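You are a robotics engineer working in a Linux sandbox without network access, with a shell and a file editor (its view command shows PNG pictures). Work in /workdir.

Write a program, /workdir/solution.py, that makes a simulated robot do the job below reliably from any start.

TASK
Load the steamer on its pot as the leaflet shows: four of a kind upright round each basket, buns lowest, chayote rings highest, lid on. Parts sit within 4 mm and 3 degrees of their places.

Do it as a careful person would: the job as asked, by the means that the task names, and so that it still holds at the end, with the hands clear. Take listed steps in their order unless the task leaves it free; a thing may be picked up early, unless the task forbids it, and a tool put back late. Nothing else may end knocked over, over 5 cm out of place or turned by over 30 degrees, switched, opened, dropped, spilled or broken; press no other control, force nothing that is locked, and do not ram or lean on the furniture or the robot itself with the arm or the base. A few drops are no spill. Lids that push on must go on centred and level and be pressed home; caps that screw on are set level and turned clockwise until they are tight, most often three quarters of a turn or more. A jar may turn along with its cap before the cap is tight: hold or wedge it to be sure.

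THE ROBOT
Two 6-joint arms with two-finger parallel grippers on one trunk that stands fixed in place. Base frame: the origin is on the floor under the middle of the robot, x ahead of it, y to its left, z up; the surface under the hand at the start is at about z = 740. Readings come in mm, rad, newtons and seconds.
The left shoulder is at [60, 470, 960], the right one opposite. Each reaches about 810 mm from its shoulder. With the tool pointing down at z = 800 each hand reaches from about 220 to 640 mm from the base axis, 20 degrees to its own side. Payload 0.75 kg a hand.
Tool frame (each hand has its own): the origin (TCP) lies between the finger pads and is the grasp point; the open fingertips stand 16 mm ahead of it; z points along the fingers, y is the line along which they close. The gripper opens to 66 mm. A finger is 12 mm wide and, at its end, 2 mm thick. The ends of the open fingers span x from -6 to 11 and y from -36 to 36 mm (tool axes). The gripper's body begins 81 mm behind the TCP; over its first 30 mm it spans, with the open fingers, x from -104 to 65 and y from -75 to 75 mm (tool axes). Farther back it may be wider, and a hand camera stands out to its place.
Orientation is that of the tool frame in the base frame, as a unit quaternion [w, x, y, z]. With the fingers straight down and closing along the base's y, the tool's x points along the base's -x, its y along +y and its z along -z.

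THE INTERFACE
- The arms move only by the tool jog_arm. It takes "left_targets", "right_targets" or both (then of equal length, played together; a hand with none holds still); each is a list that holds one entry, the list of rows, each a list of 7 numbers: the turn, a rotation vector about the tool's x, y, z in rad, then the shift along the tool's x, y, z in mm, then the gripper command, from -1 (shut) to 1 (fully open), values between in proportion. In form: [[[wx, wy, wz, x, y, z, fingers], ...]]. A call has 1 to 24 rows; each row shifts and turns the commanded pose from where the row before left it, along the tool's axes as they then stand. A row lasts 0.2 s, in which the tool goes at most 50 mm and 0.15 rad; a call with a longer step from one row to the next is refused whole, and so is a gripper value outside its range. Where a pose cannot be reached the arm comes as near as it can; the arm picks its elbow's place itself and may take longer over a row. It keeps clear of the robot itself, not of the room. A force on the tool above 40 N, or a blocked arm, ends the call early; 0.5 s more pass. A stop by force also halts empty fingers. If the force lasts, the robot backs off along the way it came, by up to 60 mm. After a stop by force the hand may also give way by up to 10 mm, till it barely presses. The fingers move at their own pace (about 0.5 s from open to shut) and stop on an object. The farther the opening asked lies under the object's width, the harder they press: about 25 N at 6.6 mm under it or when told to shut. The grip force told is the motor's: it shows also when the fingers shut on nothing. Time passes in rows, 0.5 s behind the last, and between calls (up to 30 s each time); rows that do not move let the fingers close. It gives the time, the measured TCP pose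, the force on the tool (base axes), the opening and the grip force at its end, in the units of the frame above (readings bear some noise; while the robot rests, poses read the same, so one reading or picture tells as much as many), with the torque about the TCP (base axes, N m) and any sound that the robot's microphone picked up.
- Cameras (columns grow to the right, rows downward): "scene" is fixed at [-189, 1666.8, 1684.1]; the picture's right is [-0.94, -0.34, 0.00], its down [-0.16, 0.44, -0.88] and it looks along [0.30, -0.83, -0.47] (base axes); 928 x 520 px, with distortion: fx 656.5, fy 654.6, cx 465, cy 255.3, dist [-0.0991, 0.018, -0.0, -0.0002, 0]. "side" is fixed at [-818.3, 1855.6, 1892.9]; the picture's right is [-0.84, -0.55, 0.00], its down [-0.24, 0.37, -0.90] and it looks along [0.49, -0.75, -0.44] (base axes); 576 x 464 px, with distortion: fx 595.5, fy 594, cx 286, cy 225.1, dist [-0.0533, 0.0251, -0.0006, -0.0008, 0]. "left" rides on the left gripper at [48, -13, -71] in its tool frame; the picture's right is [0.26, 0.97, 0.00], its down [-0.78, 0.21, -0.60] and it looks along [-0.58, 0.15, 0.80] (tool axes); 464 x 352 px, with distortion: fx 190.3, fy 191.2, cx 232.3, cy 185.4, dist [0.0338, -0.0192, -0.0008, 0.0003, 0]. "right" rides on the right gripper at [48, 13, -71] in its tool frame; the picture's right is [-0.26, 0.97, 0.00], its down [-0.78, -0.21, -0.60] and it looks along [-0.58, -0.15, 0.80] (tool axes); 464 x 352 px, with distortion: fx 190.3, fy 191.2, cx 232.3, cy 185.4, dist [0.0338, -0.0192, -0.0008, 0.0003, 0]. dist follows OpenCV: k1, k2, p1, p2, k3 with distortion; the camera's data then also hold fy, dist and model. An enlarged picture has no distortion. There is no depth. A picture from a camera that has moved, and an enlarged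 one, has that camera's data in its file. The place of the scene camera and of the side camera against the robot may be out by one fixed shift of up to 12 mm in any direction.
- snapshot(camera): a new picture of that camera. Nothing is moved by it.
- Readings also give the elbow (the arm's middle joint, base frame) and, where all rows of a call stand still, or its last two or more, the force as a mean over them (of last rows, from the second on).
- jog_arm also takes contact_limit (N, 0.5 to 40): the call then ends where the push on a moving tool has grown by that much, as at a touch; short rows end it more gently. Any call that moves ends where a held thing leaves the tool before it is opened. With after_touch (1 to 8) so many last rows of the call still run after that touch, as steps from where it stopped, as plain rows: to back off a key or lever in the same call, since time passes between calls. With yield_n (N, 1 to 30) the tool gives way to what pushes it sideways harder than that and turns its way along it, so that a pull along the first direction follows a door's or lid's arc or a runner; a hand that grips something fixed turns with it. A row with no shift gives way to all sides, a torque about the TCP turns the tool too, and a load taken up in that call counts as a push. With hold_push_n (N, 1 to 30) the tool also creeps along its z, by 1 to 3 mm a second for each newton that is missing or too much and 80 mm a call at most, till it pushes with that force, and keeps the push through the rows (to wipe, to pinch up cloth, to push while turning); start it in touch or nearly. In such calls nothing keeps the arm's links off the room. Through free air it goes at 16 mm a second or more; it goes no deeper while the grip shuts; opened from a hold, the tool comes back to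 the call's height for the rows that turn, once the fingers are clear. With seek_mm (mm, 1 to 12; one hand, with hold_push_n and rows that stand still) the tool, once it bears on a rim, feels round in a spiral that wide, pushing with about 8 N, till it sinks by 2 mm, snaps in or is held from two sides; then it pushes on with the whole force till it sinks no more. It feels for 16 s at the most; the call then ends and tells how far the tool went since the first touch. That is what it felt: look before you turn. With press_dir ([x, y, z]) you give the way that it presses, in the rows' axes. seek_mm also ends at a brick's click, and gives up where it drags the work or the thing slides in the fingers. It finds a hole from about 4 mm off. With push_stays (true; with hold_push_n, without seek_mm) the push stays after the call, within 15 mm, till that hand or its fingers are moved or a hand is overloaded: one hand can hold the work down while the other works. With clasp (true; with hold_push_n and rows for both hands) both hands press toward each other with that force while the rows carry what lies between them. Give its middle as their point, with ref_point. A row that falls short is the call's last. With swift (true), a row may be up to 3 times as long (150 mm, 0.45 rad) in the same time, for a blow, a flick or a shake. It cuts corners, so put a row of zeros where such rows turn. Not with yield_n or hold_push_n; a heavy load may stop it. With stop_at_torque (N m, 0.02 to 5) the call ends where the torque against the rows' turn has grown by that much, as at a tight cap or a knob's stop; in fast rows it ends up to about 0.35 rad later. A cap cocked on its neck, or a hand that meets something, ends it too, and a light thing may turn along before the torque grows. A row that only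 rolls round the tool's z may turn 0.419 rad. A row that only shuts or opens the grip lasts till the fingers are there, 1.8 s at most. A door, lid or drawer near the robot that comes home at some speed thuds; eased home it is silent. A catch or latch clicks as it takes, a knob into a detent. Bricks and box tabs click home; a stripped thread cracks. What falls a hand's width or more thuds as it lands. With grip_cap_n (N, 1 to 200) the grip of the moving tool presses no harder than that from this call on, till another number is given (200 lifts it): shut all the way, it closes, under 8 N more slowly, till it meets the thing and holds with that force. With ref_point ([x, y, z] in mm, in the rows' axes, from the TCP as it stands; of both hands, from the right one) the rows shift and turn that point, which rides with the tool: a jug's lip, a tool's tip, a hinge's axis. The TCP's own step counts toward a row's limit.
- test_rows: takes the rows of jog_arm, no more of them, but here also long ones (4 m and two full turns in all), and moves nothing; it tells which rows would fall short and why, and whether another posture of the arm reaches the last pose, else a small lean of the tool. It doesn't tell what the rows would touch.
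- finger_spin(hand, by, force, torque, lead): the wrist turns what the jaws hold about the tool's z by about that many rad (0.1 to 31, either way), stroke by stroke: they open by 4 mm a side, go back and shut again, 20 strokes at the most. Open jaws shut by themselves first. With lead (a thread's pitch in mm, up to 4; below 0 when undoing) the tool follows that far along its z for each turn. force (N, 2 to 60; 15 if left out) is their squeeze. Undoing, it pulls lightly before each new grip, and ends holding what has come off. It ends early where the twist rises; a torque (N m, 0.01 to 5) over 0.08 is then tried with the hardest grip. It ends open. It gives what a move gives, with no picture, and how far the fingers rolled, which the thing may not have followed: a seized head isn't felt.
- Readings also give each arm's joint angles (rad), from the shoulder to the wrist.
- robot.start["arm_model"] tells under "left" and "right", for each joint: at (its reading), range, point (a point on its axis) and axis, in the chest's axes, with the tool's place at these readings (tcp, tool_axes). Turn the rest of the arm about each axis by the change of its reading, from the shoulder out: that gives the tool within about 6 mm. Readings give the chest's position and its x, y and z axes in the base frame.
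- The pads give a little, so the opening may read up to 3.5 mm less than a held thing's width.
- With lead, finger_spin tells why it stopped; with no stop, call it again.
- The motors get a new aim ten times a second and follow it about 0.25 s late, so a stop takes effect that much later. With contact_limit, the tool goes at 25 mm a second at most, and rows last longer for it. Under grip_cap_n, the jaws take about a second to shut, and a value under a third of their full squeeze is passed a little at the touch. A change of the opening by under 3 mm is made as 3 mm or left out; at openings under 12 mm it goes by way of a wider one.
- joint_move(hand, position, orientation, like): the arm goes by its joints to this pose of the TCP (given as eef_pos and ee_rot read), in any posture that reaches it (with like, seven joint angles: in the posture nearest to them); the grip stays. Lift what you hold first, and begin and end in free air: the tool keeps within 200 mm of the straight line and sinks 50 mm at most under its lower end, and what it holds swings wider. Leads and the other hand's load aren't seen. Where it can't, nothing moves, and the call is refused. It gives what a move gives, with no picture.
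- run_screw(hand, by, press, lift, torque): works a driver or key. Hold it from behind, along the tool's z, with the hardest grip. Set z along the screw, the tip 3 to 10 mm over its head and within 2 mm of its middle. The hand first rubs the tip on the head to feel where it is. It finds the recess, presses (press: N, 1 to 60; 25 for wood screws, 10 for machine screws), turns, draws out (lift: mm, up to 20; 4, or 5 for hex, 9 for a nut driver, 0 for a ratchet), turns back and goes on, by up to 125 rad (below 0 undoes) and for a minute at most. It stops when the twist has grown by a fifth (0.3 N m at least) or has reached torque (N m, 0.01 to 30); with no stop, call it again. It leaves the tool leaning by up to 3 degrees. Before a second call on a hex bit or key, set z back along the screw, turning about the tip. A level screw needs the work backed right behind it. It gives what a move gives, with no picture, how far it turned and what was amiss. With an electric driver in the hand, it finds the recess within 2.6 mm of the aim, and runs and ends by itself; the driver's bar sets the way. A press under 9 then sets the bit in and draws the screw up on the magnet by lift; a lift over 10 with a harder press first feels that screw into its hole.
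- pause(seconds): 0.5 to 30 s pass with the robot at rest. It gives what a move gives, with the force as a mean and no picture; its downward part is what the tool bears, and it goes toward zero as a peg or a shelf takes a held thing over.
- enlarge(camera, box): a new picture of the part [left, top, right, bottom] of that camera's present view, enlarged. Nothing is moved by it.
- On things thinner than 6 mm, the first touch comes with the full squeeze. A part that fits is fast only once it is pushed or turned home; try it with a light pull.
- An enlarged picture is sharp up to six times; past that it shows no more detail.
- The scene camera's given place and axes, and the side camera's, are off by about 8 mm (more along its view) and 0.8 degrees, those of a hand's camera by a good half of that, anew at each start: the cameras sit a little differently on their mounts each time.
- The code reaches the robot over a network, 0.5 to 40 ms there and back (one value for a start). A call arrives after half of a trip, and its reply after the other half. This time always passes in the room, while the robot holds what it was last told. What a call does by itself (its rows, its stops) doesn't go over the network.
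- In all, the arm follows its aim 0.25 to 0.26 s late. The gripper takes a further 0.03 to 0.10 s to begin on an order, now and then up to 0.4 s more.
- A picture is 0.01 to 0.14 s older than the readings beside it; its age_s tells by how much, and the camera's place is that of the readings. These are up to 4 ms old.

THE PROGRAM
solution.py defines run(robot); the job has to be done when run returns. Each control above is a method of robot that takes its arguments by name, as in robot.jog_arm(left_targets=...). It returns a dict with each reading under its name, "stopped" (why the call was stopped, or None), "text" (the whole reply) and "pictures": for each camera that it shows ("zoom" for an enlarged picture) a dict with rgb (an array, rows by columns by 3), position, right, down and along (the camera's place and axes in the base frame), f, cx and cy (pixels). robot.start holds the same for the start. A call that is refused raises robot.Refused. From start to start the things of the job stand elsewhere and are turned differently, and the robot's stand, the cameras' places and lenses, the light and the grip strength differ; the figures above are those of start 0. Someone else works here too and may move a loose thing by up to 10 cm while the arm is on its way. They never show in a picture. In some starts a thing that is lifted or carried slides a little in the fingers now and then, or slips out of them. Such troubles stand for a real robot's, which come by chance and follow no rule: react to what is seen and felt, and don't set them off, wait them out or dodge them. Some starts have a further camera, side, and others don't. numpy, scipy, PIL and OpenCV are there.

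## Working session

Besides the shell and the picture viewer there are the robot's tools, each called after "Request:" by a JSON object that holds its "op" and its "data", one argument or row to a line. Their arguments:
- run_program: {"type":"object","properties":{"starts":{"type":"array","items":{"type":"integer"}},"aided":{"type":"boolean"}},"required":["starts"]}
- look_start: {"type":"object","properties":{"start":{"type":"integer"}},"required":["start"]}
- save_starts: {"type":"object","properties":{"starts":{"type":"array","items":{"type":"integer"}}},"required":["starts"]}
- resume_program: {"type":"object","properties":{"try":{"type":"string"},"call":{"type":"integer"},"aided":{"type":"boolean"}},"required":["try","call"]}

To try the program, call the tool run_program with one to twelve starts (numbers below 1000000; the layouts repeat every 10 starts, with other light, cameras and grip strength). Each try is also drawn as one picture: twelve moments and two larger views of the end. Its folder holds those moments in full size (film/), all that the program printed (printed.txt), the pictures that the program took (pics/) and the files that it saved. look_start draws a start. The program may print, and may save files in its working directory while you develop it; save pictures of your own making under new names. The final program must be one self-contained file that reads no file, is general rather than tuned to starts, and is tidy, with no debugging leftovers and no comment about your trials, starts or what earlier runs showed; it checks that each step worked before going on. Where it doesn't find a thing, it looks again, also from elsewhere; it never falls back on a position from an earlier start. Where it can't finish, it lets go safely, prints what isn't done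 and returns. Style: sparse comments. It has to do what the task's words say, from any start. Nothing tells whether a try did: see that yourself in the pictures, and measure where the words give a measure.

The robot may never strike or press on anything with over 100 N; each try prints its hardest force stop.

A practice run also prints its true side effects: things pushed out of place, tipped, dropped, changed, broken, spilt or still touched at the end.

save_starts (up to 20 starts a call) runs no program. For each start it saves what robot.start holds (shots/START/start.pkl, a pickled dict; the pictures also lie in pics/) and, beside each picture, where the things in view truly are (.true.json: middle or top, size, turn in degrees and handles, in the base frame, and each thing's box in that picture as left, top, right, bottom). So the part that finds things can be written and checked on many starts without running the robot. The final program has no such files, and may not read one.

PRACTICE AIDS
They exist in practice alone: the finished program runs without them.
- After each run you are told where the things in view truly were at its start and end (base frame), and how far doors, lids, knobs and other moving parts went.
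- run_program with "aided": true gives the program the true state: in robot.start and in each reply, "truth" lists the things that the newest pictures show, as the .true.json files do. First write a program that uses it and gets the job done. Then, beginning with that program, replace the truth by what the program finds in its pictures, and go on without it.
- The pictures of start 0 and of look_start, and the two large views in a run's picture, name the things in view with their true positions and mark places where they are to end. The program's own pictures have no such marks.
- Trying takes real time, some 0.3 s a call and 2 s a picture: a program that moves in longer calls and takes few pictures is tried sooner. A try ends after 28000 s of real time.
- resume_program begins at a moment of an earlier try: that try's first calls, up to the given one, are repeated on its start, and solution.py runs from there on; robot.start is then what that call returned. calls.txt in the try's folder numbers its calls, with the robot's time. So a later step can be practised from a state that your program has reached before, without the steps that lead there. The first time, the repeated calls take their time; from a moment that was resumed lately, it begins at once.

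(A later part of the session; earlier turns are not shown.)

```bash
cd /workdir && cat src/c_a_ware.py src/c_b_food.py src/d_calib.py
```

```text
# ---------------------------------------------------------------- pot, baskets and lid

@dataclass(eq=False)
class Thing:
    """Pot, basket and lid are placed by the middle of their top, food by the middle of its body."""
    kind: str
    at: np.ndarray
    axes: np.ndarray

    @property
    def yaw(self):
        return bearing(self.axes[:, 0])

    @property
    def tilt(self):
        return tilt_of(self.axes[:, 2])

    def hull(self):
        """Points round the thing."""
        axis = self.axes[:, 2]
        if self.kind in FOODS:
            return np.concatenate([circle(self.at + z * axis, r, 8, axis) for r, z in FOODS[self.kind].profile[[0, 2, -2, -1]]])
        depth = {'pot': POT_RIM - TABLE, 'basket': BASKET_HEIGHT, 'lid': LID_PITCH + 8}[self.kind]
        return np.concatenate([circle(self.at - z * axis, 77, 16, axis) for z in (0, depth)])


def tipped(axis):
    """The shortest turn that takes the vertical to an axis."""
    return turn(unit(np.cross(UP, axis) + [1e-9, 0, 0]) * tilt_of(axis))


def slats(view, at, axis):
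    """Axes whose x lies across the slats of a basket, and the slats' contrast."""
    step, size, axes = 1.5, 1024, tipped(axis)
    flat = square(60, step)
    points = at - BASKET_DEPTH * axis + flat @ axes[:, :2].T
    ways = points - view.at
    mouth = view.at + ways * ((at - view.at) @ axis / (ways @ axis))[..., None]
    seen = view.sees(points) & (norm(flat) < 60) & (norm(mouth - at) < 66)
    if seen.sum() < 500:
        return axes, 0.0
    shade = np.log(sample(view.rgb[..., 1], view.project(points)) + 10)
    shade = (shade - blur_within(shade, seen, 5)) * blur(seen, 1.5) * seen
    waves = np.stack(np.meshgrid(*[np.fft.fftfreq(size, step)] * 2, indexing='ij'), -1)
    power = np.abs(np.fft.fft2(shade, (size, size))) ** 2 * (np.abs(norm(waves) * SLAT_PITCH - 1) < 0.15)
    peak = waves.reshape(-1, 2)[power.argmax()]
    weights = (power - 0.6 * power.max()).clip(0) * (norm(waves - peak) < 0.2 / SLAT_PITCH)
    return axes @ about(2, bearing(np.tensordot(weights, waves))), np.sqrt(power.max()) / seen.sum()


def handle_yaw(views, at):
    """Heading of the line through the pot's two handles, and how well they stand out."""
    bars = [(x, side * 22, 0, 1) for x in (84, 88, 92, 96) for side in (-1, 1)] + [(102.5, y, 1, 0) for y in (-12, -4, 4, 12)]
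    bars = np.array(bars + [(-x, y, dx, dy) for x, y, dx, dy in bars])
    flat = bars[:, :2] + np.array([0, -7.5, 7.5])[:, None, None] * bars[:, 2:]
    angles = degrees(0, 179.75, 0.25)
    points = at - 17 * UP + np.einsum('aij,knj->akni', about(2, angles)[:, :, :2], flat)
    scores, counts = np.zeros(len(angles)), np.zeros(len(angles))
    for view in views:
        ways = unit(view.at - points)
        seen = view.sees(points) & (norm(points + ways * (17 / ways[..., 2:]) - at) > 78)
        shade = sample(view.light, view.project(points))
        scores += (np.clip(shade[:, 1:].min(1) - shade[:, 0], -0.1, 1.0) * seen.all(1)).sum(1)
        counts += seen.all(1).sum(1)
    scores /= np.maximum(counts, counts.max() / 2 + 1)
    offsets = wrap(angles - angles[scores.argmax()], np.pi)
    weights = (scores - 0.7 * scores.max()).clip(0) * (np.abs(offsets) < 0.1) + 1e-12
    return angles[scores.argmax()] + np.average(offsets, weights=weights), scores.max()


def weave(view, at, axes):
    """The lid's pose up to whole squares of its weave, and the weave's contrast."""
    flat, middle = square(64, 1.5), at - 2 * axes[:, 2]
    points = middle + flat @ axes[:, :2].T
    seen = view.sees(points) & (norm(flat) < 64) & (norm(flat) > 12)
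    if seen.sum() < 800:
        return at, axes, 0.0
    shade = np.log(sample(view.rgb[..., 2], view.project(points)) + 10)
    shade = (blur_within(shade, seen, 1.2) - blur_within(shade, seen, 2.5)).clip(-0.1, 0.1)[seen]
    rays = points[seen] - view.at
    radii = norm(flat[seen] - flat[seen].mean(0))

    def frame(x):
        return view.at + (middle - view.at) * (1 + x[3]), axes @ turn([x[0], x[1], 0]) @ about(2, x[2])

    def waves(x, reach):
        origin, turned = frame(x)
        spots = (view.at - origin + rays * ((origin - view.at) @ turned[:, 2] / (rays @ turned[:, 2]))[:, None]) @ turned[:, :2]
        weights = np.exp(-(radii / reach) ** 2)
        return (weights * shade) @ np.exp(1j * np.pi * spots @ [[1, 1], [1, -1]] / WEAVE_PITCH) / weights.sum()

    def fading(x, reach):
        return -np.sqrt(np.abs(waves(x, reach)).prod())

    x = min(itertools.product([0], [0], degrees(-45, 42, 3), (-0.05, 0, 0.05)), key=lambda x: fading(x, 30))
    for reach in (30, 90):
        options = {'initial_simplex': x + 0.02 * np.eye(5, 4), 'xatol': 5e-4, 'fatol': 1e-4}
        x = minimize(fading, x, args=(reach,), method='Nelder-Mead', options=options).x
    origin, turned = frame(x)
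    shift = np.angle(waves(x, 90) * [-1, 1]) @ [[1, 1], [1, -1]] * WEAVE_PITCH / (2 * np.pi)
    return origin + turned @ np.r_[shift, 2], turned, -fading(x, 90) / shade.std()


def lid_in(view, near):
    at, axes = near.at, near.axes
    for _ in range(2):
        at, axes, contrast = weave(view, at, axes)
        cells = square(2, 1).reshape(-1, 2)
        middles = at + WEAVE_PITCH * cells @ axes[:, :2].T
        rings = [middles[:, None] + circle(np.zeros(3), radius, 60, axes[:, 2]) for radius in (73, 77)]
        seen = view.sees(rings[0]) & view.sees(rings[1])
        steps = norm(sample(view.rgb, view.project(rings[0])) - sample(view.rgb, view.project(rings[1])))
        edges = (np.minimum(steps, 70) * seen).sum(1) / (seen.sum(1) + 5)
        at, axes = middles[edges.argmax()], axes @ about(2, cells[edges.argmax()].sum() % 2 * np.pi / 2)
    if contrast > 0.25 and edges.max() > 15:
        return Thing('lid', at, axes @ about(2, np.pi * (axes[:, 0] @ near.axes[:, 0] < 0)))


def rim_in(view, near, loose, least):
    band, axis = POT_BAND if near.kind == 'pot' else BASKET_BAND, near.axes[:, 2]
    shifts = square(15, 1.5).reshape(-1, 2) @ near.axes[:, :2].T
    rings = [shifts[:, None] + circle(near.at, radius, 60, axis) for radius in (band[0] + 2, np.mean(band), band[1] - 2)]
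    outside, top, inside = (sample(view.rgb, view.project(ring)) for ring in rings)
    seen = view.sees(rings[0]) & view.sees(rings[2])
    edges = np.sqrt(np.minimum(norm(top - outside), 70) * np.minimum(norm(top - inside) + 10, 70))
    shift = shifts[((edges * seen).sum(1) / (seen.sum(1) + 5) - 0.03 * norm(shifts) ** 2).argmax()]
    fit = fit_rim([view], near.at + shift, band, loose, (4, 3, 2, 1.5), axis)
    if fit and fit[2][0].share > 0.7 and len(fit[2][0].rays) > least and norm(fit[0] - near.at) < 28:
        at, axis, _ = fit
        axes = tipped(axis) @ tipped(near.axes[:, 2]).T @ near.axes
        if near.kind == 'basket':
            across, contrast = slats(view, at, axis)
            if contrast > 0.03:
                axes = across @ about(2, np.pi * (across[:, 0] @ axes[:, 0] < 0))
        return Thing(near.kind, at, axes)


def ware_in(view, near, loose=(10, 10, 10, 0.05, 0.05), least=35):
    """The pot, a basket or the lid, measured near where it is thought to be."""
    return lid_in(view, near) if near.kind == 'lid' else rim_in(view, near, loose, least)


def baskets_in(view, centre, half):
    found = []
    for sighting in find_rims(view, BASKET_BAND, centre, half, 0):
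        axes, contrast = slats(view, sighting.centre, sighting.axis)
        if contrast > 0.035 and view.steepness(sighting.centre) > 0.55:
            found.append((Thing('basket', sighting.centre, axes), sighting))
    return found


def lids_in(view, centre, half):
    points, pixels, seen = view.plan_view(centre, half, 3.0)
    bamboo = sample(view.bamboo().astype(np.float32), pixels) * seen
    cover = [cv2.filter2D(bamboo, -1, disc(*radii, 3), borderType=cv2.BORDER_CONSTANT) for radii in ((0, 72), (81, 93))]
    guesses = [points[i, j] for i, j in peaks(cover[0] - 0.7 * cover[1], 0.45, 35) if view.steepness(points[i, j]) > 0.6]
    return [lid for lid in (lid_in(view, Thing('lid', at, np.eye(3))) for at in guesses) if lid]


# ---------------------------------------------------------------- food

@dataclass
class Food:
    """Measures of one kind; profile holds (radius, height) pairs, heights counted from its middle."""
    profile: np.ndarray
    width: float
    grip: float
    rough: float
    dot: float = 0.0

    @property
    def foot(self):
        return -self.profile[0, 1]

    def extent(self, rise):
        """How far the body reaches along directions with this part along its axis."""
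        return (np.sqrt(1 - rise.clip(-1, 1)[..., None] ** 2) * self.profile[:, 0] + rise[..., None] * self.profile[:, 1]).max(-1)


FOODS = {
    'bun': Food(np.array([[9, -15], [14.5, -12.5], [17, -9], [17.5, -4], [16.9, 1], [14.7, 6], [4.5, 15]]), 34.0, -4.0, 1.6),
    'dumpling': Food(np.array([[11, -16], [14.2, -13], [15.8, 11], [4, 16]]), 30.0, 6.0, 2.3, 15.3),
    'chayote': Food(np.array([[15.5, -13.3], [17.1, -11], [17.3, 9.5], [2.5, 13.5]]), 33.0, 4.0, 1.9, 13.7),
}


def ramp(value, low, high):
    return np.clip((value - low) / (high - low), 0, 1)


def colour_maps(view, kind, pixels):
    """A map that is high on this kind of food, and one that is high on the filling."""
    red, yellow, rgb = sample(view.redness, pixels), sample(view.yellowness, pixels), sample(view.rgb, pixels)
    if kind == 'bun':
        return 1.6 * np.log(rgb[..., 2] + 10) - ramp(np.abs(red) + yellow, 0.15, 0.45), 0 * red
    filling = ramp(red - yellow, 0.08, 0.18) * ramp(red, 0.08, 0.16)
    if kind == 'chayote':
        return ramp(-red, -0.04, 0.05) * ramp(yellow, 0.08, 0.2), filling
    return ramp(yellow - 1.8 * red, 0.12, 0.36) * ramp(red, -0.06, 0.0), filling


def spot_food(view, centre, half, front=0.0):
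    """Rough places of the food in a level square, on a table that begins at x = front."""
    points, pixels, seen = view.plan_view(centre, half, 2.0)
    whole = cv2.filter2D(seen.astype(np.float32), -1, disc(0, 20, 2)) > 0.97
    whole &= points[..., 0] > front - 10
    seen &= view.on_plane(pixels, TABLE)[..., 0] > front + 4
    ring = np.round(circle(np.zeros(3), 16, 12)[:, :2]).astype(int)
    found = []
    for kind in FOODS:
        body, filling = colour_maps(view, kind, pixels)
        inside = cv2.filter2D(body, -1, disc(0, 12 if kind == 'bun' else 18, 2))
        around = np.sort([np.roll(np.where(seen, blur(body, 1.5), np.median(body[seen]) if seen.any() else 0), shift, (0, 1))
                          for shift in ring], 0)[-4]
        score = (inside - around) * whole
        if kind == 'bun':
            colour = cv2.filter2D(sample(np.abs(view.redness) + np.abs(view.yellowness), pixels), -1, disc(0, 10, 2))
            score *= 0.45 * (colour < 0.24)
        else:
            score += 0.6 * np.minimum(cv2.filter2D(filling, -1, disc(0, 18, 2)), score.clip(0))
        found += [(score[i, j], Thing(kind, points[i, j], np.eye(3))) for i, j in peaks(score, 0.25, 13)]
    found.sort(key=lambda pair: -pair[0])
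    return [thing for k, (_, thing) in enumerate(found) if all(norm(thing.at - other.at) > 24 for _, other in found[:k])]


@dataclass
class Outline:
    """What one view shows of a piece of food: rays to its edge, filling and dot, and the axis of its pleats."""
    view: View
    middle: np.ndarray
    rays: np.ndarray
    tried: int
    filling: np.ndarray = None
    dot: np.ndarray = None
    pleats: np.ndarray = None


def all_directions(count):
    k = np.arange(count)
    z = 1 - 2 * k / (count - 1)
    return heading(2.39996 * k) * np.sqrt(1 - z * z)[:, None] + z[:, None] * UP


def pleat_axis(shade, flat, usable):
    """The axis, in the picture's frame, of which the creases on a bun are meridians."""
    down, right = np.gradient(blur(shade, 1.3))
    (yy, xy), (_, xx) = np.gradient(down), np.gradient(right)
    bend = xx - yy + 2j * xy
    depth = (xx + yy + np.abs(bend)) / 2
    crease = (depth > 0.25) & (norm(flat) < 13.5) & usable
    weights, across = np.minimum(depth, np.abs(bend)).clip(0, 1.5)[crease], heading(np.angle(bend[crease]) / 2)
    normals = np.c_[flat[crease], np.sqrt(15 ** 2 - norm(flat[crease]) ** 2)] / 15
    across = unit(across - (across * normals).sum(1, keepdims=True) * normals)
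    axes = all_directions(800)
    rise = axes @ normals.T
    score = ((np.exp(-(axes @ across.T) ** 2 / (1.03 - rise ** 2) / 0.06) - 0.17) * weights * ramp(rise, -0.1, 0.5)).sum(1)
    return axes[score.argmax()] if score.max() > 100 else None


def outline(view, kind, near, reach):
    step, half = 0.4, 28.0 + reach
    frame, grain = tipped(unit(view.at - near)), (near - view.at) @ view.axes[:, 2] / view.focal[0]
    offsets = np.arange(-half, half + step / 2, step)
    flat = np.stack(np.meshgrid(offsets, offsets), -1)
    pixels = view.project(near + flat @ frame[:, :2].T)
    free, rgb = sample(view.free, pixels), sample(view.rgb, pixels)
    body, filling = colour_maps(view, kind, pixels)
    if kind != 'bun':
        body = np.maximum(body, cv2.dilate(filling, np.uint8(disc(0, step * round(1 + 5 * np.clip(grain, 0, 2)), step) > 0)))
        body = cv2.morphologyEx(body, cv2.MORPH_CLOSE, np.uint8(disc(0, 3.2, step) > 0))
    inside = cv2.filter2D(np.where(free > 0.99, body, body.mean()), -1, disc(0, 17, step))
    slopes = np.dstack(np.gradient(blur(body, 1.5))[::-1]) * (blur(free, 2) > 0.98)[..., None]
    slopes /= norm(slopes)[..., None] + 0.03
    band = disc(14.5, 20, step)
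    outward = unit(np.dstack(np.mgrid[:len(band), :len(band)][::-1]) - (len(band) - 1) / 2 + 1e-6)
    inside = 0.3 * inside - 3 * sum(cv2.filter2D(slopes[..., k].astype(np.float32), -1, band * outward[..., k]) for k in (0, 1))
    middle = flat.reshape(-1, 2)[np.where(norm(flat) <= reach, inside - 2e-4 * norm(flat) ** 2, -np.inf).argmax()]
    if kind != 'bun':
        white = max(np.percentile(view.rgb[..., 1], 99.7), 215)
        glare = ramp(rgb[..., 1] / white, 0.86, 0.95) * ramp(rgb[..., 1] - rgb[..., 0], -14, -4)
        body = np.max([body, glare, ramp(rgb.min(-1) / white, 0.78, 0.9)], 0)

    def ray(spot):
        return unit(near + spot @ frame[:, :2].T - view.at)

    radii, ways = np.arange(8.0, 27.0, step / 2), heading(degrees(0, 354, 6))[:, :2]
    spokes = middle + ways[:, None] * radii[:, None]
    falls = -gaussian_filter1d(sample(blur(body, 0.8), (spokes + half) / step), 2, axis=1, order=1) * 5
    best = (falls.clip(0, 0.5) * (1 + 0.04 * radii) + 0.2 * falls).argmax(1)
    rows, open_view = np.arange(len(best)), sample(free, (spokes + half) / step) > 0.99
    in_sight = open_view[:, radii < 19].all(1)
    good = in_sight & open_view[rows, np.minimum(best + 4, len(radii) - 1)] & (falls[rows, best] > 0.15)
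    bleed = (0.4 if kind == 'bun' else 0.8) * grain
    found = Outline(view, ray(middle), ray((spokes[rows, best] - bleed * ways)[good]), in_sight.sum())
    filling = filling * (norm(flat - middle) < 21) * (free > 0.99)
    area = filling.sum() * step ** 2
    if kind == 'bun':
        axis = pleat_axis(rgb[..., 2], flat - middle, free > 0.99)
        found.pleats = None if axis is None else frame @ axis
    elif area > 25:
        centre = np.tensordot(filling, flat) / filling.sum()
        found.filling = ray(centre)
        warmth = np.log((rgb[..., 0] + 10) / (rgb[..., 2] + 10))
        ring = np.sort([np.roll(blur(warmth, 1.5), shift, (0, 1)) for shift in circle(np.zeros(3), 11, 8)[:, :2].round().astype(int)], 0)
        score = (blur(warmth, 3) - ring[-2]) * (norm(flat - centre) < 7)
        if area > 130 and score.max() > 0.08:
            weights = (score - score.max() / 2).clip(0) * (norm(flat - flat.reshape(-1, 2)[score.argmax()]) < 4)
            found.dot = ray(np.tensordot(weights, flat) / weights.sum())
    return found


def fit_food(outlines, near, firm, sure):
    """The pose that best explains the outlines, and the share of their edge that it fits.

    The rows of firm weigh the shift from the piece near, and sure the turn away from its axis.
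    """
    kind, axis = near.kind, near.axes[:, 2]
    food, fans, eyes, spots = FOODS[kind], [], [], []
    for seen in outlines:
        outward = unit(seen.rays * (seen.rays @ seen.middle)[:, None] - seen.middle)
        swing = degrees(-48, 48, 8)[:, None]
        fans.append(outward[:, None] * np.cos(swing) + np.cross(seen.rays, outward)[:, None] * np.sin(swing))
        eyes.append(np.tile(seen.view.at, (len(seen.rays), 1)))
        for ray, height, weight in ((seen.filling, food.dot - 4.5, 0.7), (seen.dot, food.dot, 3.0)):
            if ray is not None:
                spots += [(normal, normal @ seen.view.at, height, weight) for normal in tipped(ray)[:, :2].T]
    fans = np.concatenate(fans)
    if len(fans) < 12:
        return None, 0.0
    levels = (fans * np.concatenate(eyes)[:, None]).sum(-1)
    fixed = [(row / norm(row), row @ near.at / norm(row), 0, norm(row)) for row in firm]
    normals, offsets, heights, weights = (np.array(column) for column in zip(*spots, *fixed))
    soft = np.arange(len(weights)) < len(spots)
    axes, centre = np.vstack([axis, all_directions(160)]), near.at
    for spread in (0.15, 0.05, 0.017, 0.0):
        reaches = levels - food.extent(np.einsum('ai,rki->ark', axes, fans))
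        goals = offsets - heights * (axes @ normals.T)
        centres = np.tile(centre, (len(axes), 1))
        for scale in (4, 2, 1, 1):
            gaps = reaches - np.einsum('ai,rki->ark', centres, fans)
            rows = np.concatenate([fans[np.arange(len(fans)), gaps.argmax(-1)], np.tile(normals, (len(axes), 1, 1))], 1)
            misses = np.c_[gaps.max(-1), goals - centres @ normals.T]
            scales = np.r_[np.full(len(fans), scale), np.where(soft, 3 * scale / weights, 1e3)]
            trust = np.r_[np.ones(len(fans)), weights ** 2] / (1 + (misses / scales) ** 2)
            weighted = np.swapaxes(rows * trust[..., None], 1, 2)
            centres = centres + np.linalg.solve(weighted @ rows, weighted @ misses[..., None])[..., 0]
        costs = (np.r_[np.ones(len(fans)), weights ** 2] * scales ** 2 * np.log1p((misses / scales) ** 2)).sum(1)
        costs += np.minimum(sure * (1 - axes @ axis), sure / 10)
        for seen in outlines:
            facing = -axes @ seen.middle
            if seen.pleats is not None:
                costs += 200 * np.minimum(1 - axes @ seen.pleats, 0.3)
            elif seen.filling is not None:
                costs += 40 * ramp(-facing, 0.2, 0.5)
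            else:
                costs += (15 if kind == 'bun' else 40) * ramp(facing, 0.1, 0.5)
        best = costs.argmin()
        centre, top = centres[best], axes[best]
        axes = unit(top + spread * np.stack(grid(*[np.arange(-2, 3)] * 2), -1) @ tipped(top)[:, :2].T)
    share = (np.abs(misses[best, :len(fans)]) < food.rough).sum() / sum(seen.tried for seen in outlines)
    return Thing(kind, centre, tipped(top)), share


def food_in(views, near, reach, firm=np.diag([0.02, 0.02, 0.8]), sure=30, least=0.62):
    """A piece of food, measured within reach of where it is thought to be."""
    piece, share = fit_food([outline(view, near.kind, near.at, reach) for view in views], near, firm, sure)
    return piece if share > least else None


def kind_of(view, piece):
    """What a measured piece is, by its colour."""
    flat = square(14, 1.0).reshape(-1, 2)
    points = piece.at + flat[norm(flat) < 14] @ tipped(unit(view.at - piece.at))[:, :2].T
    pixels = view.project(points[view.sees(points)])
    shares = {kind: colour_maps(view, kind, pixels)[0].mean() for kind in ('dumpling', 'chayote')}
    return max(shares, key=shares.get) if sum(shares.values()) + colour_maps(view, 'chayote', pixels)[1].mean() > 0.35 else 'bun'


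# ---------------------------------------------------------------- calibration

@dataclass(eq=False)
class Mark:
    """A thing that stands still and is seen in several views."""
    kind: str
    at: np.ndarray
    loose: tuple
    sightings: list = field(default_factory=list)


def enter_sighting(marks, kind, sighting, loose, gate):
    known = [mark for mark in marks if mark.kind == kind and norm(mark.at - sighting.centre) < gate]
    if not known:
        marks.append(Mark(kind, sighting.centre, loose))
    min(known or marks[-1:], key=lambda mark: norm(mark.at - sighting.centre)).sightings.append(sighting)


def finger_edges(views):
    """Finds the fingertips' outline, which alone stays sharp in the mean of several views."""
    view = views[0]
    corners = (FINGER_OUTLINE + [0, view.width / 2, 0]) * np.array([[[1, -1, 1]], [[1, 1, 1]]])
    sides = np.repeat(np.diff(corners, axis=1), 4, 1)
    points = np.repeat(corners[:, :3], 4, 1) + np.tile([0.2, 0.4, 0.6, 0.8], 3)[:, None] * sides
    ways = unit(sides) * np.array([-1, 1])[:, None, None]
    pixels, further = (view.project(view.tcp + p @ view.tool.T) for p in (points, points + ways))
    slopes = np.dstack(np.gradient(blur(np.mean([v.rgb.mean(2) for v in views], 0), 0.7))[::-1])
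    shifts, steps = np.stack(grid(*[np.arange(-12, 12.1, 0.5)] * 2), -1), np.arange(-3, 3.01, 0.1)
    found = []
    for edge, normals in zip(pixels, unit(further - pixels)[..., ::-1] * [-1, 1]):
        rises = (sample(slopes, edge + shifts[:, None]) * normals).sum(-1)
        edge = edge + shifts[np.sqrt(rises.clip(0)).sum(1).argmax()]
        rises = (sample(slopes, edge[:, None] + steps[:, None] * normals[:, None]) * normals[:, None]).sum(-1)
        rises = (rises - rises.max(1, keepdims=True) / 2).clip(0) + 1e-9
        found.append(edge + ((rises * steps).sum(1) / rises.sum(1))[:, None] * normals)
    return points, ways, unit(view.local_rays(np.array(found)))


def adjust(model, marks, fingers=None):
    """Fits the arm's errors and the marks' places to all sightings; gives the errors' covariance."""
    marks = [mark for mark in marks if mark.sightings]
    pairs = [(i, sighting) for i, mark in enumerate(marks) for sighting in mark.sightings]
    q = np.array([sighting.view.q for _, sighting in pairs])
    torques = gravity_torques(q)
    thinned = [slice(None, None, max(len(sighting.rays) // 30, 1)) for _, sighting in pairs]
    rays = np.concatenate([s.rays[part] for (_, s), part in zip(pairs, thinned)])
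    weights = np.concatenate([s.weights[part] for (_, s), part in zip(pairs, thinned)])
    which = np.concatenate([np.full(len(s.rays[part]), k) for k, ((_, s), part) in enumerate(zip(pairs, thinned))])
    owner = np.array([i for i, _ in pairs])[which]
    radius = np.array([s.radius for _, s in pairs])[which]
    rim, count = radius > 0, len(model.SPREAD)
    places, loose = np.array([mark.at for mark in marks]), np.array([mark.loose for mark in marks], float)

    def misses(x):
        model.set(x[:count])
        at, axes = model.camera(q, torques)
        ways, offsets = apply(axes[which], rays), (places + x[count:].reshape(-1, 3) * loose)[owner] - at[which]
        flat = ways[rim] * (offsets[rim, 2] / ways[rim, 2])[:, None] - offsets[rim]
        parts = [(norm(flat) - radius[rim]) * weights[rim] / 0.5,
                 (np.cross(unit(ways[~rim]), offsets[~rim]) * weights[~rim, None]).ravel()]
        if fingers:
            planes = unit(np.cross(fingers[0] - model.camera_at, fingers[1]))
            parts.append((fingers[2] @ model.camera_axes.T * planes).sum(-1).ravel() * 500)
        return np.concatenate(parts)

    x = np.r_[model.errors, np.zeros(places.size)]
    for scale in (30.0, 8.0, 3.0, 1.5, 1.5):
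        miss = misses(x)
        slopes = np.stack([(misses(x + step) - miss) / 1e-3 for step in 1e-3 * np.eye(len(x))], 1)
        trust = 1 / (1 + (miss / scale) ** 2)
        normal = slopes.T @ (slopes * trust[:, None]) + np.eye(len(x))
        x = x - np.linalg.solve(normal, slopes.T @ (trust * miss) + x)
    miss = misses(x)
    for mark, place, move in zip(marks, places, x[count:].reshape(-1, 3) * loose):
        mark.at = place + move
    return np.linalg.inv(normal)[:count, :count]


def uncertainty(model, covariance, q):
    """Standard errors of the camera's aim and of the TCP's height in a posture."""
    errors, slopes = model.errors, []
    p, R = model.pose(q)
    for step in 1e-3 * np.eye(len(errors)):
        model.set(errors + step)
        moved, turned = model.pose(q)
        slopes.append(np.r_[turn_vector(turned @ R.T)[:2], (moved - p)[2]] / 1e-3)
    model.set(errors)
    variances = np.diag(np.array(slopes).T @ covariance @ np.array(slopes))
    return np.sqrt(variances[:2].sum()), np.sqrt(variances[2])
```

```bash
cd /workdir && cat src/e_arm.py
```

```text
# ---------------------------------------------------------------- room and paths

@dataclass
class Post:
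    """An upright cylinder with its top at top[2]; hollow down to floor if it has a bore."""
    top: np.ndarray
    radius: float
    bore: float = 0.0
    floor: float = 0.0


def clearance(points, posts, ground=TABLE):
    """Least distance to the posts and the ground, over the last axis of points but one."""
    x, y, z = points[..., 0], points[..., 1], points[..., 2]
    least = (z - ground).min(-1)
    for post in posts:
        r, above = np.hypot(x - post.top[0], y - post.top[1]), z - post.top[2]
        side = np.maximum(r - post.radius, post.bore - r) if post.bore else r - post.radius
        gap = np.where((side > 0) & (above > 0), np.hypot(side, above), np.maximum(side, above))
        if post.bore:
            gap = np.minimum(gap, np.where(r < post.radius, z - post.floor, np.inf))
        least = np.minimum(least, gap.min(-1))
    return least


def carried(p, R, points):
    return p[..., None, :] + points @ np.swapaxes(R, -1, -2)


def raised(q, height, back):
    """A posture with the wrist at this height over the shoulder, drawn back, and the hand turned as before."""
    _, R, _, wrist = chain(q)
    height = min(height, 340)
    reach = min(max(norm(wrist[:2]) - back, 250), np.sqrt(585 ** 2 - height ** 2))
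    new = solve_chain(reach * heading(q[0]) + height * UP + HAND * R[:, 2], R)
    new[5] = q[5] + wrap(new[5] - q[5])
    return new.clip(JOINT_LOW, JOINT_HIGH)


def polyline(corners, count):
    corners = np.array(corners)
    steps = np.linspace(0, len(corners) - 1, count * (len(corners) - 1) + 1)
    return np.stack([np.interp(steps, np.arange(len(corners)), column) for column in corners.T], -1)


# ---------------------------------------------------------------- arms

@dataclass
class Grip:
    """The hand's pose in the axes of the thing it holds; several poses along a first axis."""
    p: np.ndarray
    R: np.ndarray

    def __getitem__(self, which):
        return Grip(self.p[which], self.R[which])

    @property
    def point(self):
        """The thing's place in tool axes."""
        return -self.p @ self.R

    def hand(self, at, axes):
        return at + apply(axes, self.p), axes @ self.R


class Arm:
    """Moves one hand to true poses, making up for sag and friction in its joints."""

    def __init__(self, robot, side):
        self.robot, self.side = robot, side
        self.model = ArmModel(side, robot.start)
        self.shoulder = SHOULDER[side]
        self.fingers = 1.0
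        self.held = self.grip = self.origin = None
        self.load = np.zeros((0, 3))
        self.note(robot.start)
        self.aim, self.rows = None, 0
        self.view_of(robot.start['pictures'][side]).balance_white()

    def note(self, reply):
        signs = np.array([-1, 1, 1, -1, 1, -1]) if self.side == 'left' else 1
        q = np.array(reply[self.side + '_joint angles'])[[0, 1, 3, 4, 5, 6]] * signs
        p = chain(q)[0]
        slopes = (chain(q + 1e-4 * np.eye(6))[0] - p).T / 1e-4
        miss = reply[self.side + '_eef_pos'] - self.shoulder - p
        self.q = q + slopes.T @ np.linalg.solve(slopes @ slopes.T + 200 ** 2 * np.eye(3), miss)
        self.width = reply[self.side + '_gripper_width']
        self.reply = reply

    def pose(self):
        return self.model.pose(self.q)

    def hold(self, thing):
        """Notes where a thing sits in the hand."""
        p, R = self.pose()
        self.held, self.grip = thing, Grip((p - thing.at) @ thing.axes, thing.axes.T @ R)
        self.load = (thing.hull() - p) @ R

    def let_go(self):
        self.held, self.load = None, np.zeros((0, 3))

    def holding(self):
        """The held thing, brought up to date with the hand's pose."""
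        p, R = self.pose()
        self.held.at, self.held.axes = p + R @ self.grip.point, R @ self.grip.R.T
        return self.held

    def reaches(self, p, R, margin=0.0):
        return joint_margin(self.model.joints(p, R)) > margin

    def lags(self, q):
        """How far the aim has to lead the joints to move them down and to move them up."""
        t = gravity_torques(q)
        sag = (np.array([0, 1, 0, 0, 0, 0]) + np.array([0, 2.8, 3.2, 11, 8, 0]) * t) / 1000
        band = (np.array([5, 3.2, 7.5, 2, 2, 5]) + np.array([0, 1.3, 0, 0, 0, 0]) * np.abs(t)) / 1000
        return -sag - band, -sag + band

    def reset_aim(self):
        """Gives the arm a known aim where it stands; jogs only ever add to the last one."""
        self.aim = self.q + np.mean(self.lags(self.q), 0)
        self.aim, self.rows = self.aim.clip(JOINT_LOW - 0.1, JOINT_HIGH + 0.085), 0
        p, R = chain(self.aim)[:2]
        x, y, z, w = Rotation.from_matrix(R).as_quat().tolist()
        self.note(self.robot.joint_move(hand=self.side, position=(p + self.shoulder).tolist(), orientation=[w, x, y, z],
                                        like=list(self.reply[self.side + '_joint angles'])))

    def jog(self, aims, **options):
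        rows, last = [], self.aim
        for aim in np.clip(aims, JOINT_LOW - 0.15, JOINT_HIGH + 0.088):
            parts = 1
            while True:
                p, R = chain(np.linspace(last, aim, parts + 1))[:2]
                back = np.swapaxes(R[:-1], 1, 2)
                turns, shifts = turn_vector(back @ R[1:]), apply(back, np.diff(p, axis=0))
                if norm(turns).max() < 0.147 and norm(shifts).max() < 49:
                    break
                parts += 1
            rows += np.c_[turns, shifts, np.full(parts, self.fingers)].tolist()
            last = aim
        self.aim, self.rows = None, self.rows + len(rows)
        for i in range(0, len(rows), 24):
            self.note(self.robot.jog_arm(**{self.side + '_targets': [rows[i:i + 24]]}, **options))
            if self.reply['stopped'] or 'out of reach' in self.reply['text']:
                raise Halt(f'the {self.side} arm was {self.reply["stopped"] or "out of reach"}')
        self.aim = last

    def follow(self, path):
        """Takes the joints through path, a row for each of its points."""
        if self.aim is None:
            self.reset_aim()
        low, high = self.lags(np.vstack([self.q, path]))
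        play = np.clip((self.aim - self.q - low[0]) / (high[0] - low[0]), 0, 1)
        aims = []
        for i, step in enumerate(np.diff(np.vstack([self.q, path]), axis=0), 1):
            play = np.clip(play + step / 0.005, 0, 1)
            aims.append(path[i - 1] + low[i] + play * (high[i] - low[i]))
        self.jog(aims + aims[-1:])

    def glide(self, q, speed):
        """Follows close-set postures with a gentle start and stop; speed is a share of the fastest."""
        p, R = chain(q)[:2]
        turns = norm(turn_vector(np.swapaxes(R[:-1], 1, 2) @ R[1:]))
        costs = np.max([norm(np.diff(p, axis=0)) / 42, turns / 0.125, np.abs(np.diff(q, axis=0)).max(1) / 0.16], 0)
        clock = np.r_[0, np.cumsum(costs / speed + 1e-9)]
        pieces = int(np.ceil(clock[-1] / 19))
        count = int(np.ceil(clock[-1] / pieces)) + 2
        steps = np.minimum(np.minimum(np.arange(1, count + 1), np.arange(count, 0, -1)) / 3, 1)
        for piece in range(pieces):
            times = (piece + np.cumsum(steps) / steps.sum()) * clock[-1] / pieces
            self.follow(np.stack([np.interp(times, clock, joint) for joint in q.T], -1))

    def line(self, p, R, speed=0.3):
        p0, R0 = self.pose()
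        share = np.linspace(0, 1, 21)[1:, None]
        q = np.vstack([self.q, self.model.joints(p0 + share * (p - p0), R0 @ turn(share * turn_vector(R0.T @ R)))])
        if joint_margin(q[1:]).min() < -0.16 or np.abs(np.diff(q, axis=0)).max() > 0.6:
            raise Trouble(f'the {self.side} arm cannot follow its path')
        self.glide(q, speed)

    def settle(self, goal, point, across=1.2, below=1.5, above=1.5, tries=8, axes=None):
        """Nudges elbow and wrist, which stick least, until a point of the hand is at the goal.

        With axes, the hand is also turned to their yaw.
        """
        last, stuck = np.full(3, np.inf), 0
        for attempt in range(tries + 1):
            p, R = self.model.pose(self.q + np.vstack([np.zeros(6), 1e-4 * np.eye(6)]))
            spins = np.zeros(7) if axes is None else 70 * turn_vector(R @ axes.T)[:, 2]
            misses = np.c_[goal - p - R @ point, -spins]
            miss, slack = misses[0, :3], 1 + 0.06 * attempt
            last, stuck = miss, (stuck + 1) * (miss[2] < -above and abs(miss[2] - last[2]) < 0.25)
            level = -above * slack < miss[2] < below * slack
            if level and max(norm(miss[:2]), abs(spins[0])) < across * slack or attempt == tries or stuck > 2:
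                return miss
            rows, joints = ([0, 1], [3, 4]) if -0.7 * above < miss[2] < 0.7 * below else ([0, 1, 2], [2, 3, 4])
            if axes is not None:
                rows, joints = rows + [3], joints + [5]
            slopes, step = (misses[0] - misses[1:]).T / 1e-4, np.zeros(6)
            step[joints] = np.linalg.lstsq(slopes[np.ix_(rows, joints)], 0.7 * misses[0, rows], rcond=0.05)[0]
            low, high = self.lags(self.q)
            lead = self.aim - self.q
            step += 0.5 * np.where(step > 0, np.maximum(high - lead, 0), np.minimum(low - lead, 0)) * (np.abs(step) > 1e-3)
            if attempt == 0:
                step[:2] = (np.clip(lead, 0.75 * low + 0.25 * high, 0.25 * low + 0.75 * high) - lead)[:2]
            self.jog([self.aim + step / 2, self.aim + step])

    def rise(self, height, speed=0.45):
        """Goes straight up, or as far as the arm reaches."""
        p, R = self.pose()
        heights = np.linspace(0, height, 11)
        heights = heights[np.cumprod(self.reaches(p + heights[:, None] * UP, R, -0.09)) > 0]
        if len(heights) > 1:
            self.line(p + heights[-1] * UP, R, speed)

    def lower(self, p, R, point, across=1.2, below=1.5, above=1.5):
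        """Comes down to a pose, easing a point of the hand the last bit; gives that point's miss."""
        self.line(p + 6 * UP, R)
        return self.settle(p + R @ point, point, across, below, above)

    def body(self, p, R, width=None):
        """Points on the hand, its load and the forearm."""
        fingers, housing = gripper_points(self.width if width is None else width)
        _, _, elbow, wrist = chain(self.model.joints(p, R))
        forearm = self.shoulder - 35 * UP + np.stack([wrist + share * (elbow - wrist) for share in (0.2, 0.4, 0.6)], -2)
        return np.concatenate([carried(p, R, np.concatenate([fingers[::2], housing, self.load])), forearm], -2)

    def gap_to(self, points, p, R):
        """Least distance of this hand, in a pose, from some points."""
        return norm(self.body(p, R)[..., ::5, None, :] - points[::5]).min((-1, -2))

    def travel(self, p, R, posts, speed=1.0):
        """Goes to a pose, over or round the posts."""
        if self.rows > 150:
            self.reset_aim()
        ends = np.array([self.q, self.model.joints(p, R)])
        if joint_margin(ends[1]) < -0.12:
            raise Trouble(f'the {self.side} arm cannot reach {p.round()}')
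        heights = chain(ends)[3][:, 2]
        routes = [ends] + [[ends[0], *(raised(end, heights.max() + rise, back) for end in ends), ends[1]]
                           for rise, back in sorted(itertools.product((0, 40, 80, 130, 190, 260), (0, 70, 160)), key=sum)]
        routes += [[ends[0], raised(ends[0], heights[0], back), *(raised(end, heights.max() + rise, back) for end in ends),
                    raised(ends[1], heights[1], back), ends[1]] for rise in (0, 80, 190) for back in (70, 160)]
        best = (-np.inf, None)
        for route in routes:
            path = polyline(route, 20)
            poses = self.model.pose(path)
            gaps = clearance(self.body(*poses), posts)
            gone = np.r_[0, np.cumsum(norm(np.diff(poses[0], axis=0)))]
            wanted = np.minimum(25, np.minimum(gaps[0] + 0.1 * gone, gaps[-1] + 0.1 * (gone[-1] - gone)) - 2)
            best = max(best, ((gaps - wanted).min(), path), key=lambda found: found[0])
            if best[0] >= 0:
                break
        if best[0] < -8:
            raise Trouble(f'the {self.side} arm finds no free way')
        self.glide(best[1], speed)

    def preset_fingers(self, width):
        """Sets the opening that the fingers take up during the next move."""
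        self.fingers = float(np.clip(width / 33 - 1, -1, 1))

    def set_fingers(self, width, force=None):
        if self.aim is None:
            self.reset_aim()
        self.preset_fingers(width)
        self.jog([self.aim], **({'grip_cap_n': force} if force else {}))

    def view_of(self, picture):
        return View(self.model, picture, self.width)

    def look(self):
        return self.view_of(self.robot.snapshot(camera=self.side)['pictures'][self.side])

    def look_closely(self, points):
        """An enlarged picture of the part of the view that holds the points."""
        at, axes = self.model.camera(self.q)
        local = (points - at) @ axes
        pixels = local[:, :2] / np.maximum(local[:, 2:], 1.0) * self.model.lens[0] + self.model.lens[1:]
        size = np.array(self.robot.start['pictures'][self.side]['rgb'].shape[1::-1])
        low, high = pixels.min(0).clip(0, size), pixels.max(0).clip(0, size)
        half = size / 2 * np.clip(((high - low) / size).max(), 0.22, 1)
        middle = np.clip((low + high) / 2, half, size - half)
        reply = self.robot.enlarge(camera=self.side, box=[int(edge) for edge in np.r_[middle - half, middle + half]])
        return self.view_of(reply['pictures']['zoom'])

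    def viewpoints(self, target, distances, leans, posts):
        """Free poses that show the target above the fingers, with the camera's place in each."""
        spin, lean, distance = grid(degrees(-180, 165, 15), leans, distances)
        R = tool_axes(bearing(target - self.shoulder) + spin, lean)
        eye = target - distance[:, None] * (R @ LINE_OF_SIGHT)
        p = eye - R @ self.model.camera_at
        good = self.reaches(p, R, 0.05) & (p[:, 0] > 215) & (self.model.joints(p, R)[:, 4] < 1.85)
        p, R, eye = p[good], R[good], eye[good]
        free = clearance(self.body(p, R), posts) > 30
        return p[free], R[free], eye[free]

    def effort(self, p, R):
        return norm((self.model.joints(p, R) - self.q) * [2, 2, 1.5, 1, 1, 0.6])
```

```bash
cd /workdir && cat src/f_scene.py
```

```text
# ---------------------------------------------------------------- the table and what is on it

def posts_of(thing):
    if thing.kind == 'pot':
        return [Post(thing.at, 78)] + [Post(thing.at + side * 82 * thing.axes[:, 0] - 12 * UP, 31) for side in (-1, 1)]
    if thing.kind == 'basket':
        return [Post(thing.at + 75 * thing.tilt * UP, 76)]
    if thing.kind == 'lid':
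        return [Post(thing.at + 75 * thing.tilt * UP, 76), Post(thing.at + 22 * UP, 13)]
    return [Post(thing.at + 14 * UP, FOODS[thing.kind].width / 2 + 1 + 5 * np.sin(thing.tilt))]


def apart(a, b):
    return norm((a - b)[..., :2])


def spread_out(joints, count):
    """Indices of postures that differ widely, in an order with short steps."""
    joints = joints * [2, 2, 1.5, 1.5, 1.5, 0.6]
    chosen = [norm(joints - joints.mean(0)).argmin()]
    while len(chosen) < count:
        chosen.append(norm(joints[:, None] - joints[chosen]).min(1).argmax())
    tour = [chosen.pop(0)]
    while chosen:
        tour.append(chosen.pop(norm(joints[chosen] - joints[tour[-1]]).argmin()))
    return tour


def surroundings(thing):
    return thing.at + 42 * np.vstack([np.eye(3), -np.eye(3)]) if thing.kind in FOODS else circle(thing.at, 97)


class Scene:
    """Keeps track of the things, and finds them with the hand cameras."""

    def __init__(self, robot):
        self.robot = robot
        self.arms = self.left, self.right = Arm(robot, 'left'), Arm(robot, 'right')
        self.stack, self.loose, self.served = [], [], []
        self.leaflet = Post(np.array([850.0, 50.0, 1000.0]), 150)
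        self.unexplored = [Post(np.array([500.0, 0.0, TABLE + 85]), 900)]
        self.front, self.bare, self.room = 0.0, np.zeros((0, 3)), np.zeros(0)
        self.setbacks, self.chance = 0, np.random.default_rng(0)

    def posts(self, *but):
        things = [thing for thing in self.stack + self.loose if thing not in but]
        return [self.leaflet] + self.unexplored + [post for thing in things for post in posts_of(thing)]

    def vary(self, ratings):
        """Blurs the ratings after a setback, so that the next attempt goes another way."""
        return ratings + 0.4 * min(self.setbacks, 4) * self.chance.random(np.shape(ratings))

    def other(self, arm):
        return self.left if arm is self.right else self.right

    def nearer_arm(self, point):
        return min(self.arms, key=lambda arm: apart(arm.shoulder, point))

    def park(self, arm):
        p = arm.shoulder + [300, -20 * np.sign(arm.shoulder[1]), 70]
        if norm(arm.pose()[0] - p) > 30:
            arm.travel(p, tool_axes(0.0), self.posts())

    def move(self, arm, p, R, speed=1.0, gap=110):
        """Takes an arm to a pose, after getting the other one out of the way."""
        other = self.other(arm)
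        if not other.held and arm.gap_to(other.body(*other.pose()), p, R) < gap:
            self.park(other)
        arm.travel(p, R, self.posts(), speed)

    def aim_at(self, arm, target, distance, elevation=1.4, away_from=(), clear_of=None):
        """Brings the camera to about that distance and elevation, on another side than the places away_from."""
        p, R, eye = arm.viewpoints(target, distance * np.array([1, 1.15, 1.35, 1.6, 2]), degrees(-40, 60, 5), self.posts())
        if not len(p):
            raise Trouble(f'the {arm.side} camera cannot be brought to look at {target.round()}')
        ways = unit(eye - target)
        sight = target + (eye - target)[:, None] * np.linspace(0.25, 1, 8)[:, None]
        cost = (0.25 * arm.effort(p, R) + 3 * np.log(norm(eye - target) / distance) + 3 * np.abs(np.arcsin(ways[:, 2]) - elevation)
                + 3 * (clearance(sight, self.posts()) < 12))
        backdrop = target[0] - ways[:, 0] / ways[:, 2].clip(0.2) * 35
        cost = self.vary(cost) + 3 * ramp(self.front - backdrop, -25, 15)
        for place in away_from:
            cost += 4 * np.clip(ways @ unit(place - target) - 0.6, 0, 1)
        if clear_of is not None:
            cost += 10 * ramp(-arm.gap_to(clear_of, p, R), -75, -45)
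            cost += 2 * ramp(-norm(sight[:, 1:, None] - clear_of[::5]).min((1, 2)), -70, -20)
        arm.preset_fingers(66)
        self.move(arm, p[cost.argmin()], R[cost.argmin()])

    def tour(self, arm, target, distances, count):
        p, R, _ = arm.viewpoints(target, distances, degrees(-30, 30, 10), self.posts())
        for i in spread_out(arm.model.joints(p, R), count) if len(p) else []:
            self.move(arm, p[i], R[i])
            yield arm.look()

    def note(self, thing):
        """Enters a loose thing, or moves the one known near there."""
        known = [other for other in self.loose
                 if other.kind == thing.kind and apart(other.at, thing.at) < (28 if thing.kind in FOODS else 110)]
        if known:
            known[0].at, known[0].axes = thing.at, thing.axes
        else:
            self.loose.append(thing)
        return known[0] if known else thing

    def in_the_open(self, view, point):
        """Whether the view shows the table round a point, steeply and past the stack."""
        sight = point + (view.at - point) * np.linspace(0.05, 1, 20)[:, None]
        return (view.steepness(point) > 0.62 and norm(view.at - point) < 480
                and clearance(sight, [self.leaflet, Post(self.stack[-1].at, 78)], 0) > 12)

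    def notice_food(self, view, centre, half, but=None):
        centre = at_height(centre, MAT + 12)
        due = [piece for piece in self.loose if piece.kind in FOODS and piece is not but and apart(piece.at, centre) < half
               and self.in_the_open(view, piece.at) and view.sees(circle(piece.at, 30, 8)).all()]
        seen = [but] if but else []
        for guess in itertools.chain(spot_food(view, centre, half, self.front), due):
            if self.in_the_open(view, guess.at) and all(apart(guess.at, other.at) > 28 for other in seen):
                piece = food_in([view], guess, 14, least=0.45 if guess in due else 0.58)
                if piece and all(apart(piece.at, other.at) > (28 if other.kind in FOODS else 85) for other in seen + self.ware()):
                    seen.append(self.note(Thing(piece.kind, piece.at, np.eye(3))))
        self.loose[:] = [thing for thing in self.loose if thing in seen or thing not in due]

    def notice_ware(self, view, centre, half):
        found = [basket for basket, _ in baskets_in(view, at_height(centre, MAT + BASKET_HEIGHT), half)]
        for thing in found + lids_in(view, at_height(centre, MAT + LID_PITCH + 8), half):
            if apart(thing.at, self.stack[-1].at) > 130:
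                self.note(thing)

    def ware(self):
        return [thing for thing in self.stack + self.loose if thing.kind not in FOODS]

    def lookouts(self, kind):
        """Places to look at, in the order in which things of this kind are likely there."""
        x, y = self.leaflet.top[0] - 330, self.leaflet.top[1]
        near = [(-110, 190), (110, 200), (110, 430), (-110, 430)]
        side = -1 if kind in FOODS else 1
        further = [(-190, side * dy) for dy in (0, 230, 460)] + [(170, 0), (0, side * 600)]
        places = [(dx, side * dy) for dx, dy in near] + further + [(dx, -side * dy) for dx, dy in near]
        return [np.array([x + dx, y + dy, MAT]) for dx, dy in places]

    def look_round(self, place, elevation=1.35):
        arm = self.nearer_arm(place)
        self.aim_at(arm, place, 280, elevation)
        view = arm.look()
        self.notice_ware(view, place, 280)
        self.notice_food(view, place, 280)

    def search(self, kind):
        """The loose thing of this kind nearest to the robot's middle; looks over the table if none is known."""
        for elevation, place in itertools.product((1.35, 1.0), self.lookouts(kind)):
            known = [thing for thing in self.loose if thing.kind == kind]
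            if known:
                return min(known, key=lambda thing: apart(thing.at, self.stack[0].at - [200, 0, 0]))
            self.look_round(place, elevation)
        raise Trouble(f'no {kind} was found')

    def follow_stack(self, seen):
        """Moves the stack along with its top, which was seen here."""
        origin, spin = self.stack[-1].at, wrap(seen.yaw - self.stack[-1].yaw, np.pi)
        R = about(2, spin * (abs(spin) > 0.06 or apart(seen.at, origin) > 8))
        for thing in self.stack + self.served:
            thing.at, thing.axes = seen.at + R @ (thing.at - origin), R @ thing.axes

    def track_stack(self, view, least=22):
        """Corrects the stack's place by a view of its rim; tells whether it is still about there."""
        top = self.stack[-1]
        seen = ware_in(view, Thing(top.kind, top.at, about(2, top.yaw)), (6, 6, 2, 0.003, 0.003), least)
        if not seen or norm(seen.at - top.at) > 7:
            return False
        self.follow_stack(Thing(top.kind, seen.at, top.axes))
        return True

    def find_stack(self):
        """Measures the stack anew, wherever it has been moved to."""
        top = self.stack[-1]
        arm, eyes, views, seen = self.nearer_arm(top.at + [0, 40, 0]), [], [], None
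        unexplored, self.unexplored = self.unexplored, self.unexplored + [Post(top.at, 185)]
        try:
            for shift in (0, 0, 90, -90):
                self.aim_at(arm, top.at + [0, shift, 0], 240, 1.4, eyes)
                view = arm.look()
                eyes.append(view.at)
                rims = find_rims(view, POT_BAND if top.kind == 'pot' else BASKET_BAND, top.at, 190, 0)
                if rims:
                    seen = Thing(top.kind, min((rim.centre for rim in rims), key=lambda at: apart(at, top.at)), top.axes)
                    self.follow_stack(seen)
                    break
        finally:
            self.unexplored = unexplored
        if not seen:
            raise Trouble('the steamer was not found')
        for _ in range(3 if top.kind == 'pot' else 1):
            self.aim_at(arm, top.at, 210, 1.4, [view.at for view in views])
            views.append(arm.look_closely(circle(top.at, 125)))
            seen = ware_in(views[-1], seen) or seen
        if top.kind == 'pot':
            seen.axes = about(2, handle_yaw(views, seen.at)[0])
        self.follow_stack(seen)


# ---------------------------------------------------------------- first look round

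def pot_yaw(mark):
    steep = [sighting.view for sighting in mark.sightings if sighting.view.steepness(mark.at) > 0.7]
    return handle_yaw(steep, mark.at)[0]


class Survey(Scene):
    """Calibrates both arms on the pot and the baskets, and maps the table."""

    def calibrate_on_pot(self, arm, views, guess):
        """Looks at the pot in many postures; gives its marks, of which the last shows where it stands."""
        marks, covariance = [], np.eye(len(ArmModel.SPREAD))

        def take_in(view):
            unsure = min(2 * uncertainty(arm.model, covariance, view.q)[0], 0.08)
            view.place(2 + 30 * unsure)
            for sighting in find_rims(view, POT_BAND, guess, 300, unsure):
                if view.steepness(sighting.centre) > 0.5:
                    enter_sighting(marks, 'pot', sighting, (100, 100, 0.01), 12 + 900 * unsure)
            return adjust(arm.model, marks) if any(mark.sightings for mark in marks) else covariance

        covariance = take_in(views[0])
        for shift in (0, 130, -130):
            if not marks:
                self.aim_at(arm, guess + [0, shift, 0], 280)
                views.append(arm.look())
                covariance = take_in(views[-1])
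        if not marks:
            raise Trouble('the pot was not found')
        if not self.stack:
            self.leaflet = Post(at_height(marks[-1].at + [330, 0, 0], 1000), 150)
        for view in self.tour(arm, marks[-1].at, (185, 230, 290), 8):
            views.append(view)
            covariance = take_in(view)
        for mark in marks:
            mark.sightings = []
        for view in views:
            covariance = take_in(view)
        marks = sorted((mark for mark in marks if len(mark.sightings) > 1), key=lambda mark: views.index(mark.sightings[-1].view))
        if not marks:
            raise Trouble('the pot was not seen well enough')
        return marks

    def calibrate_on_baskets(self, arm, views, marks, further):
        """Takes in the baskets that the views so far and the further ones show, and then the fingertips."""
        middle = at_height(self.leaflet.top + [-330, 330, 0], MAT + BASKET_HEIGHT)
        adjust(arm.model, marks)
        for view in itertools.chain(views[:], further):
            if view not in views:
                views.append(view)
            view.place()
            for basket, sighting in baskets_in(view, middle, 330):
                if basket.tilt < 0.045:
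                    enter_sighting(marks, 'basket', sighting, (100, 100, 4), 20)
            adjust(arm.model, marks)
        views[0].place()
        adjust(arm.model, marks, finger_edges(views))
        for view in views:
            view.place()

    def views_of(self, arm, places, distance, elevation):
        for place in places:
            self.aim_at(arm, place, distance, elevation)
            yield arm.look()

    def map_bare_table(self, views):
        """Notes the points round the pot where the table's own wood shows."""
        centre, votes, counts = at_height(self.stack[0].at, TABLE), 0, 0
        for view in views:
            for thing in self.ware():
                view.hide(thing.hull())
            points, pixels, seen = view.plan_view(centre, 300, 4.0)
            votes, counts = votes + seen * sample(view.wood().astype(np.float32), pixels), counts + seen
        bare = (votes > 0.5 * counts) | (apart(points, centre) < 82)
        bare = cv2.morphologyEx(np.uint8(bare), cv2.MORPH_CLOSE, np.uint8(disc(0, 16, 4) > 0))
        room = 4 * cv2.distanceTransform(np.pad(bare, 1), cv2.DIST_L2, 5)[1:-1, 1:-1]
        self.bare, self.room = points[room > 0], room[room > 0]
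        self.front = points[room > 12][:, 0].min() - 14

    def survey(self):
        self.stack, self.loose = [], []
        self.park(self.right)
        lefts = [self.left.view_of(self.robot.start['pictures']['left'])]
        marks = self.calibrate_on_pot(self.left, lefts, np.array([480.0, 60.0, POT_RIM]))
        pot = marks[-1]
        middle = at_height(pot.at + [0, 330, 0], MAT + BASKET_HEIGHT)
        self.calibrate_on_baskets(self.left, lefts, marks, self.tour(self.left, middle, (250, 300, 350), 6))
        self.stack = [Thing('pot', pot.at, about(2, pot_yaw(pot)))]
        for view in lefts[-6:]:
            self.notice_ware(view, middle, 330)
        self.park(self.left)

        rights = [self.right.view_of(self.robot.start['pictures']['right'])]
        shared = [Mark('basket', mark.at, (0.5, 0.5, 0.5)) for mark in marks if mark.kind == 'basket' and len(mark.sightings) > 2]
        marks = self.calibrate_on_pot(self.right, rights, pot.at)
        unmoved = [mark for mark in marks if norm(mark.at - pot.at) < 30]
        for mark in unmoved:
            mark.at, mark.loose = pot.at, (0.3, 0.3, 0.01)
        nearest = sorted((mark.at for mark in shared), key=lambda at: apart(at, self.right.shoulder))[:1]
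        further = itertools.chain(self.views_of(self.right, nearest, 260, 0.9),
                                  self.views_of(self.right, self.lookouts('bun')[:4], 300, 1.35))
        self.calibrate_on_baskets(self.right, rights, marks + shared, further)
        if unmoved:
            self.right.model.swing(pot.at, wrap(self.stack[0].yaw - pot_yaw(unmoved[0]), np.pi).clip(-0.04, 0.04))
            for view in rights:
                view.place()
        self.map_bare_table(lefts + rights)
        for view in rights[-4:]:
            self.notice_food(view, pot.at - [0, 320, 0], 340)
        self.unexplored = [Post(np.array([500.0, 0.0, MAT]), 900)]
        self.log('cal', self.left.model.errors, self.right.model.errors)
        self.log('world', self.stack, self.loose, (self.bare, self.room))
        if marks[-1] not in unmoved:
            self.find_stack()
```

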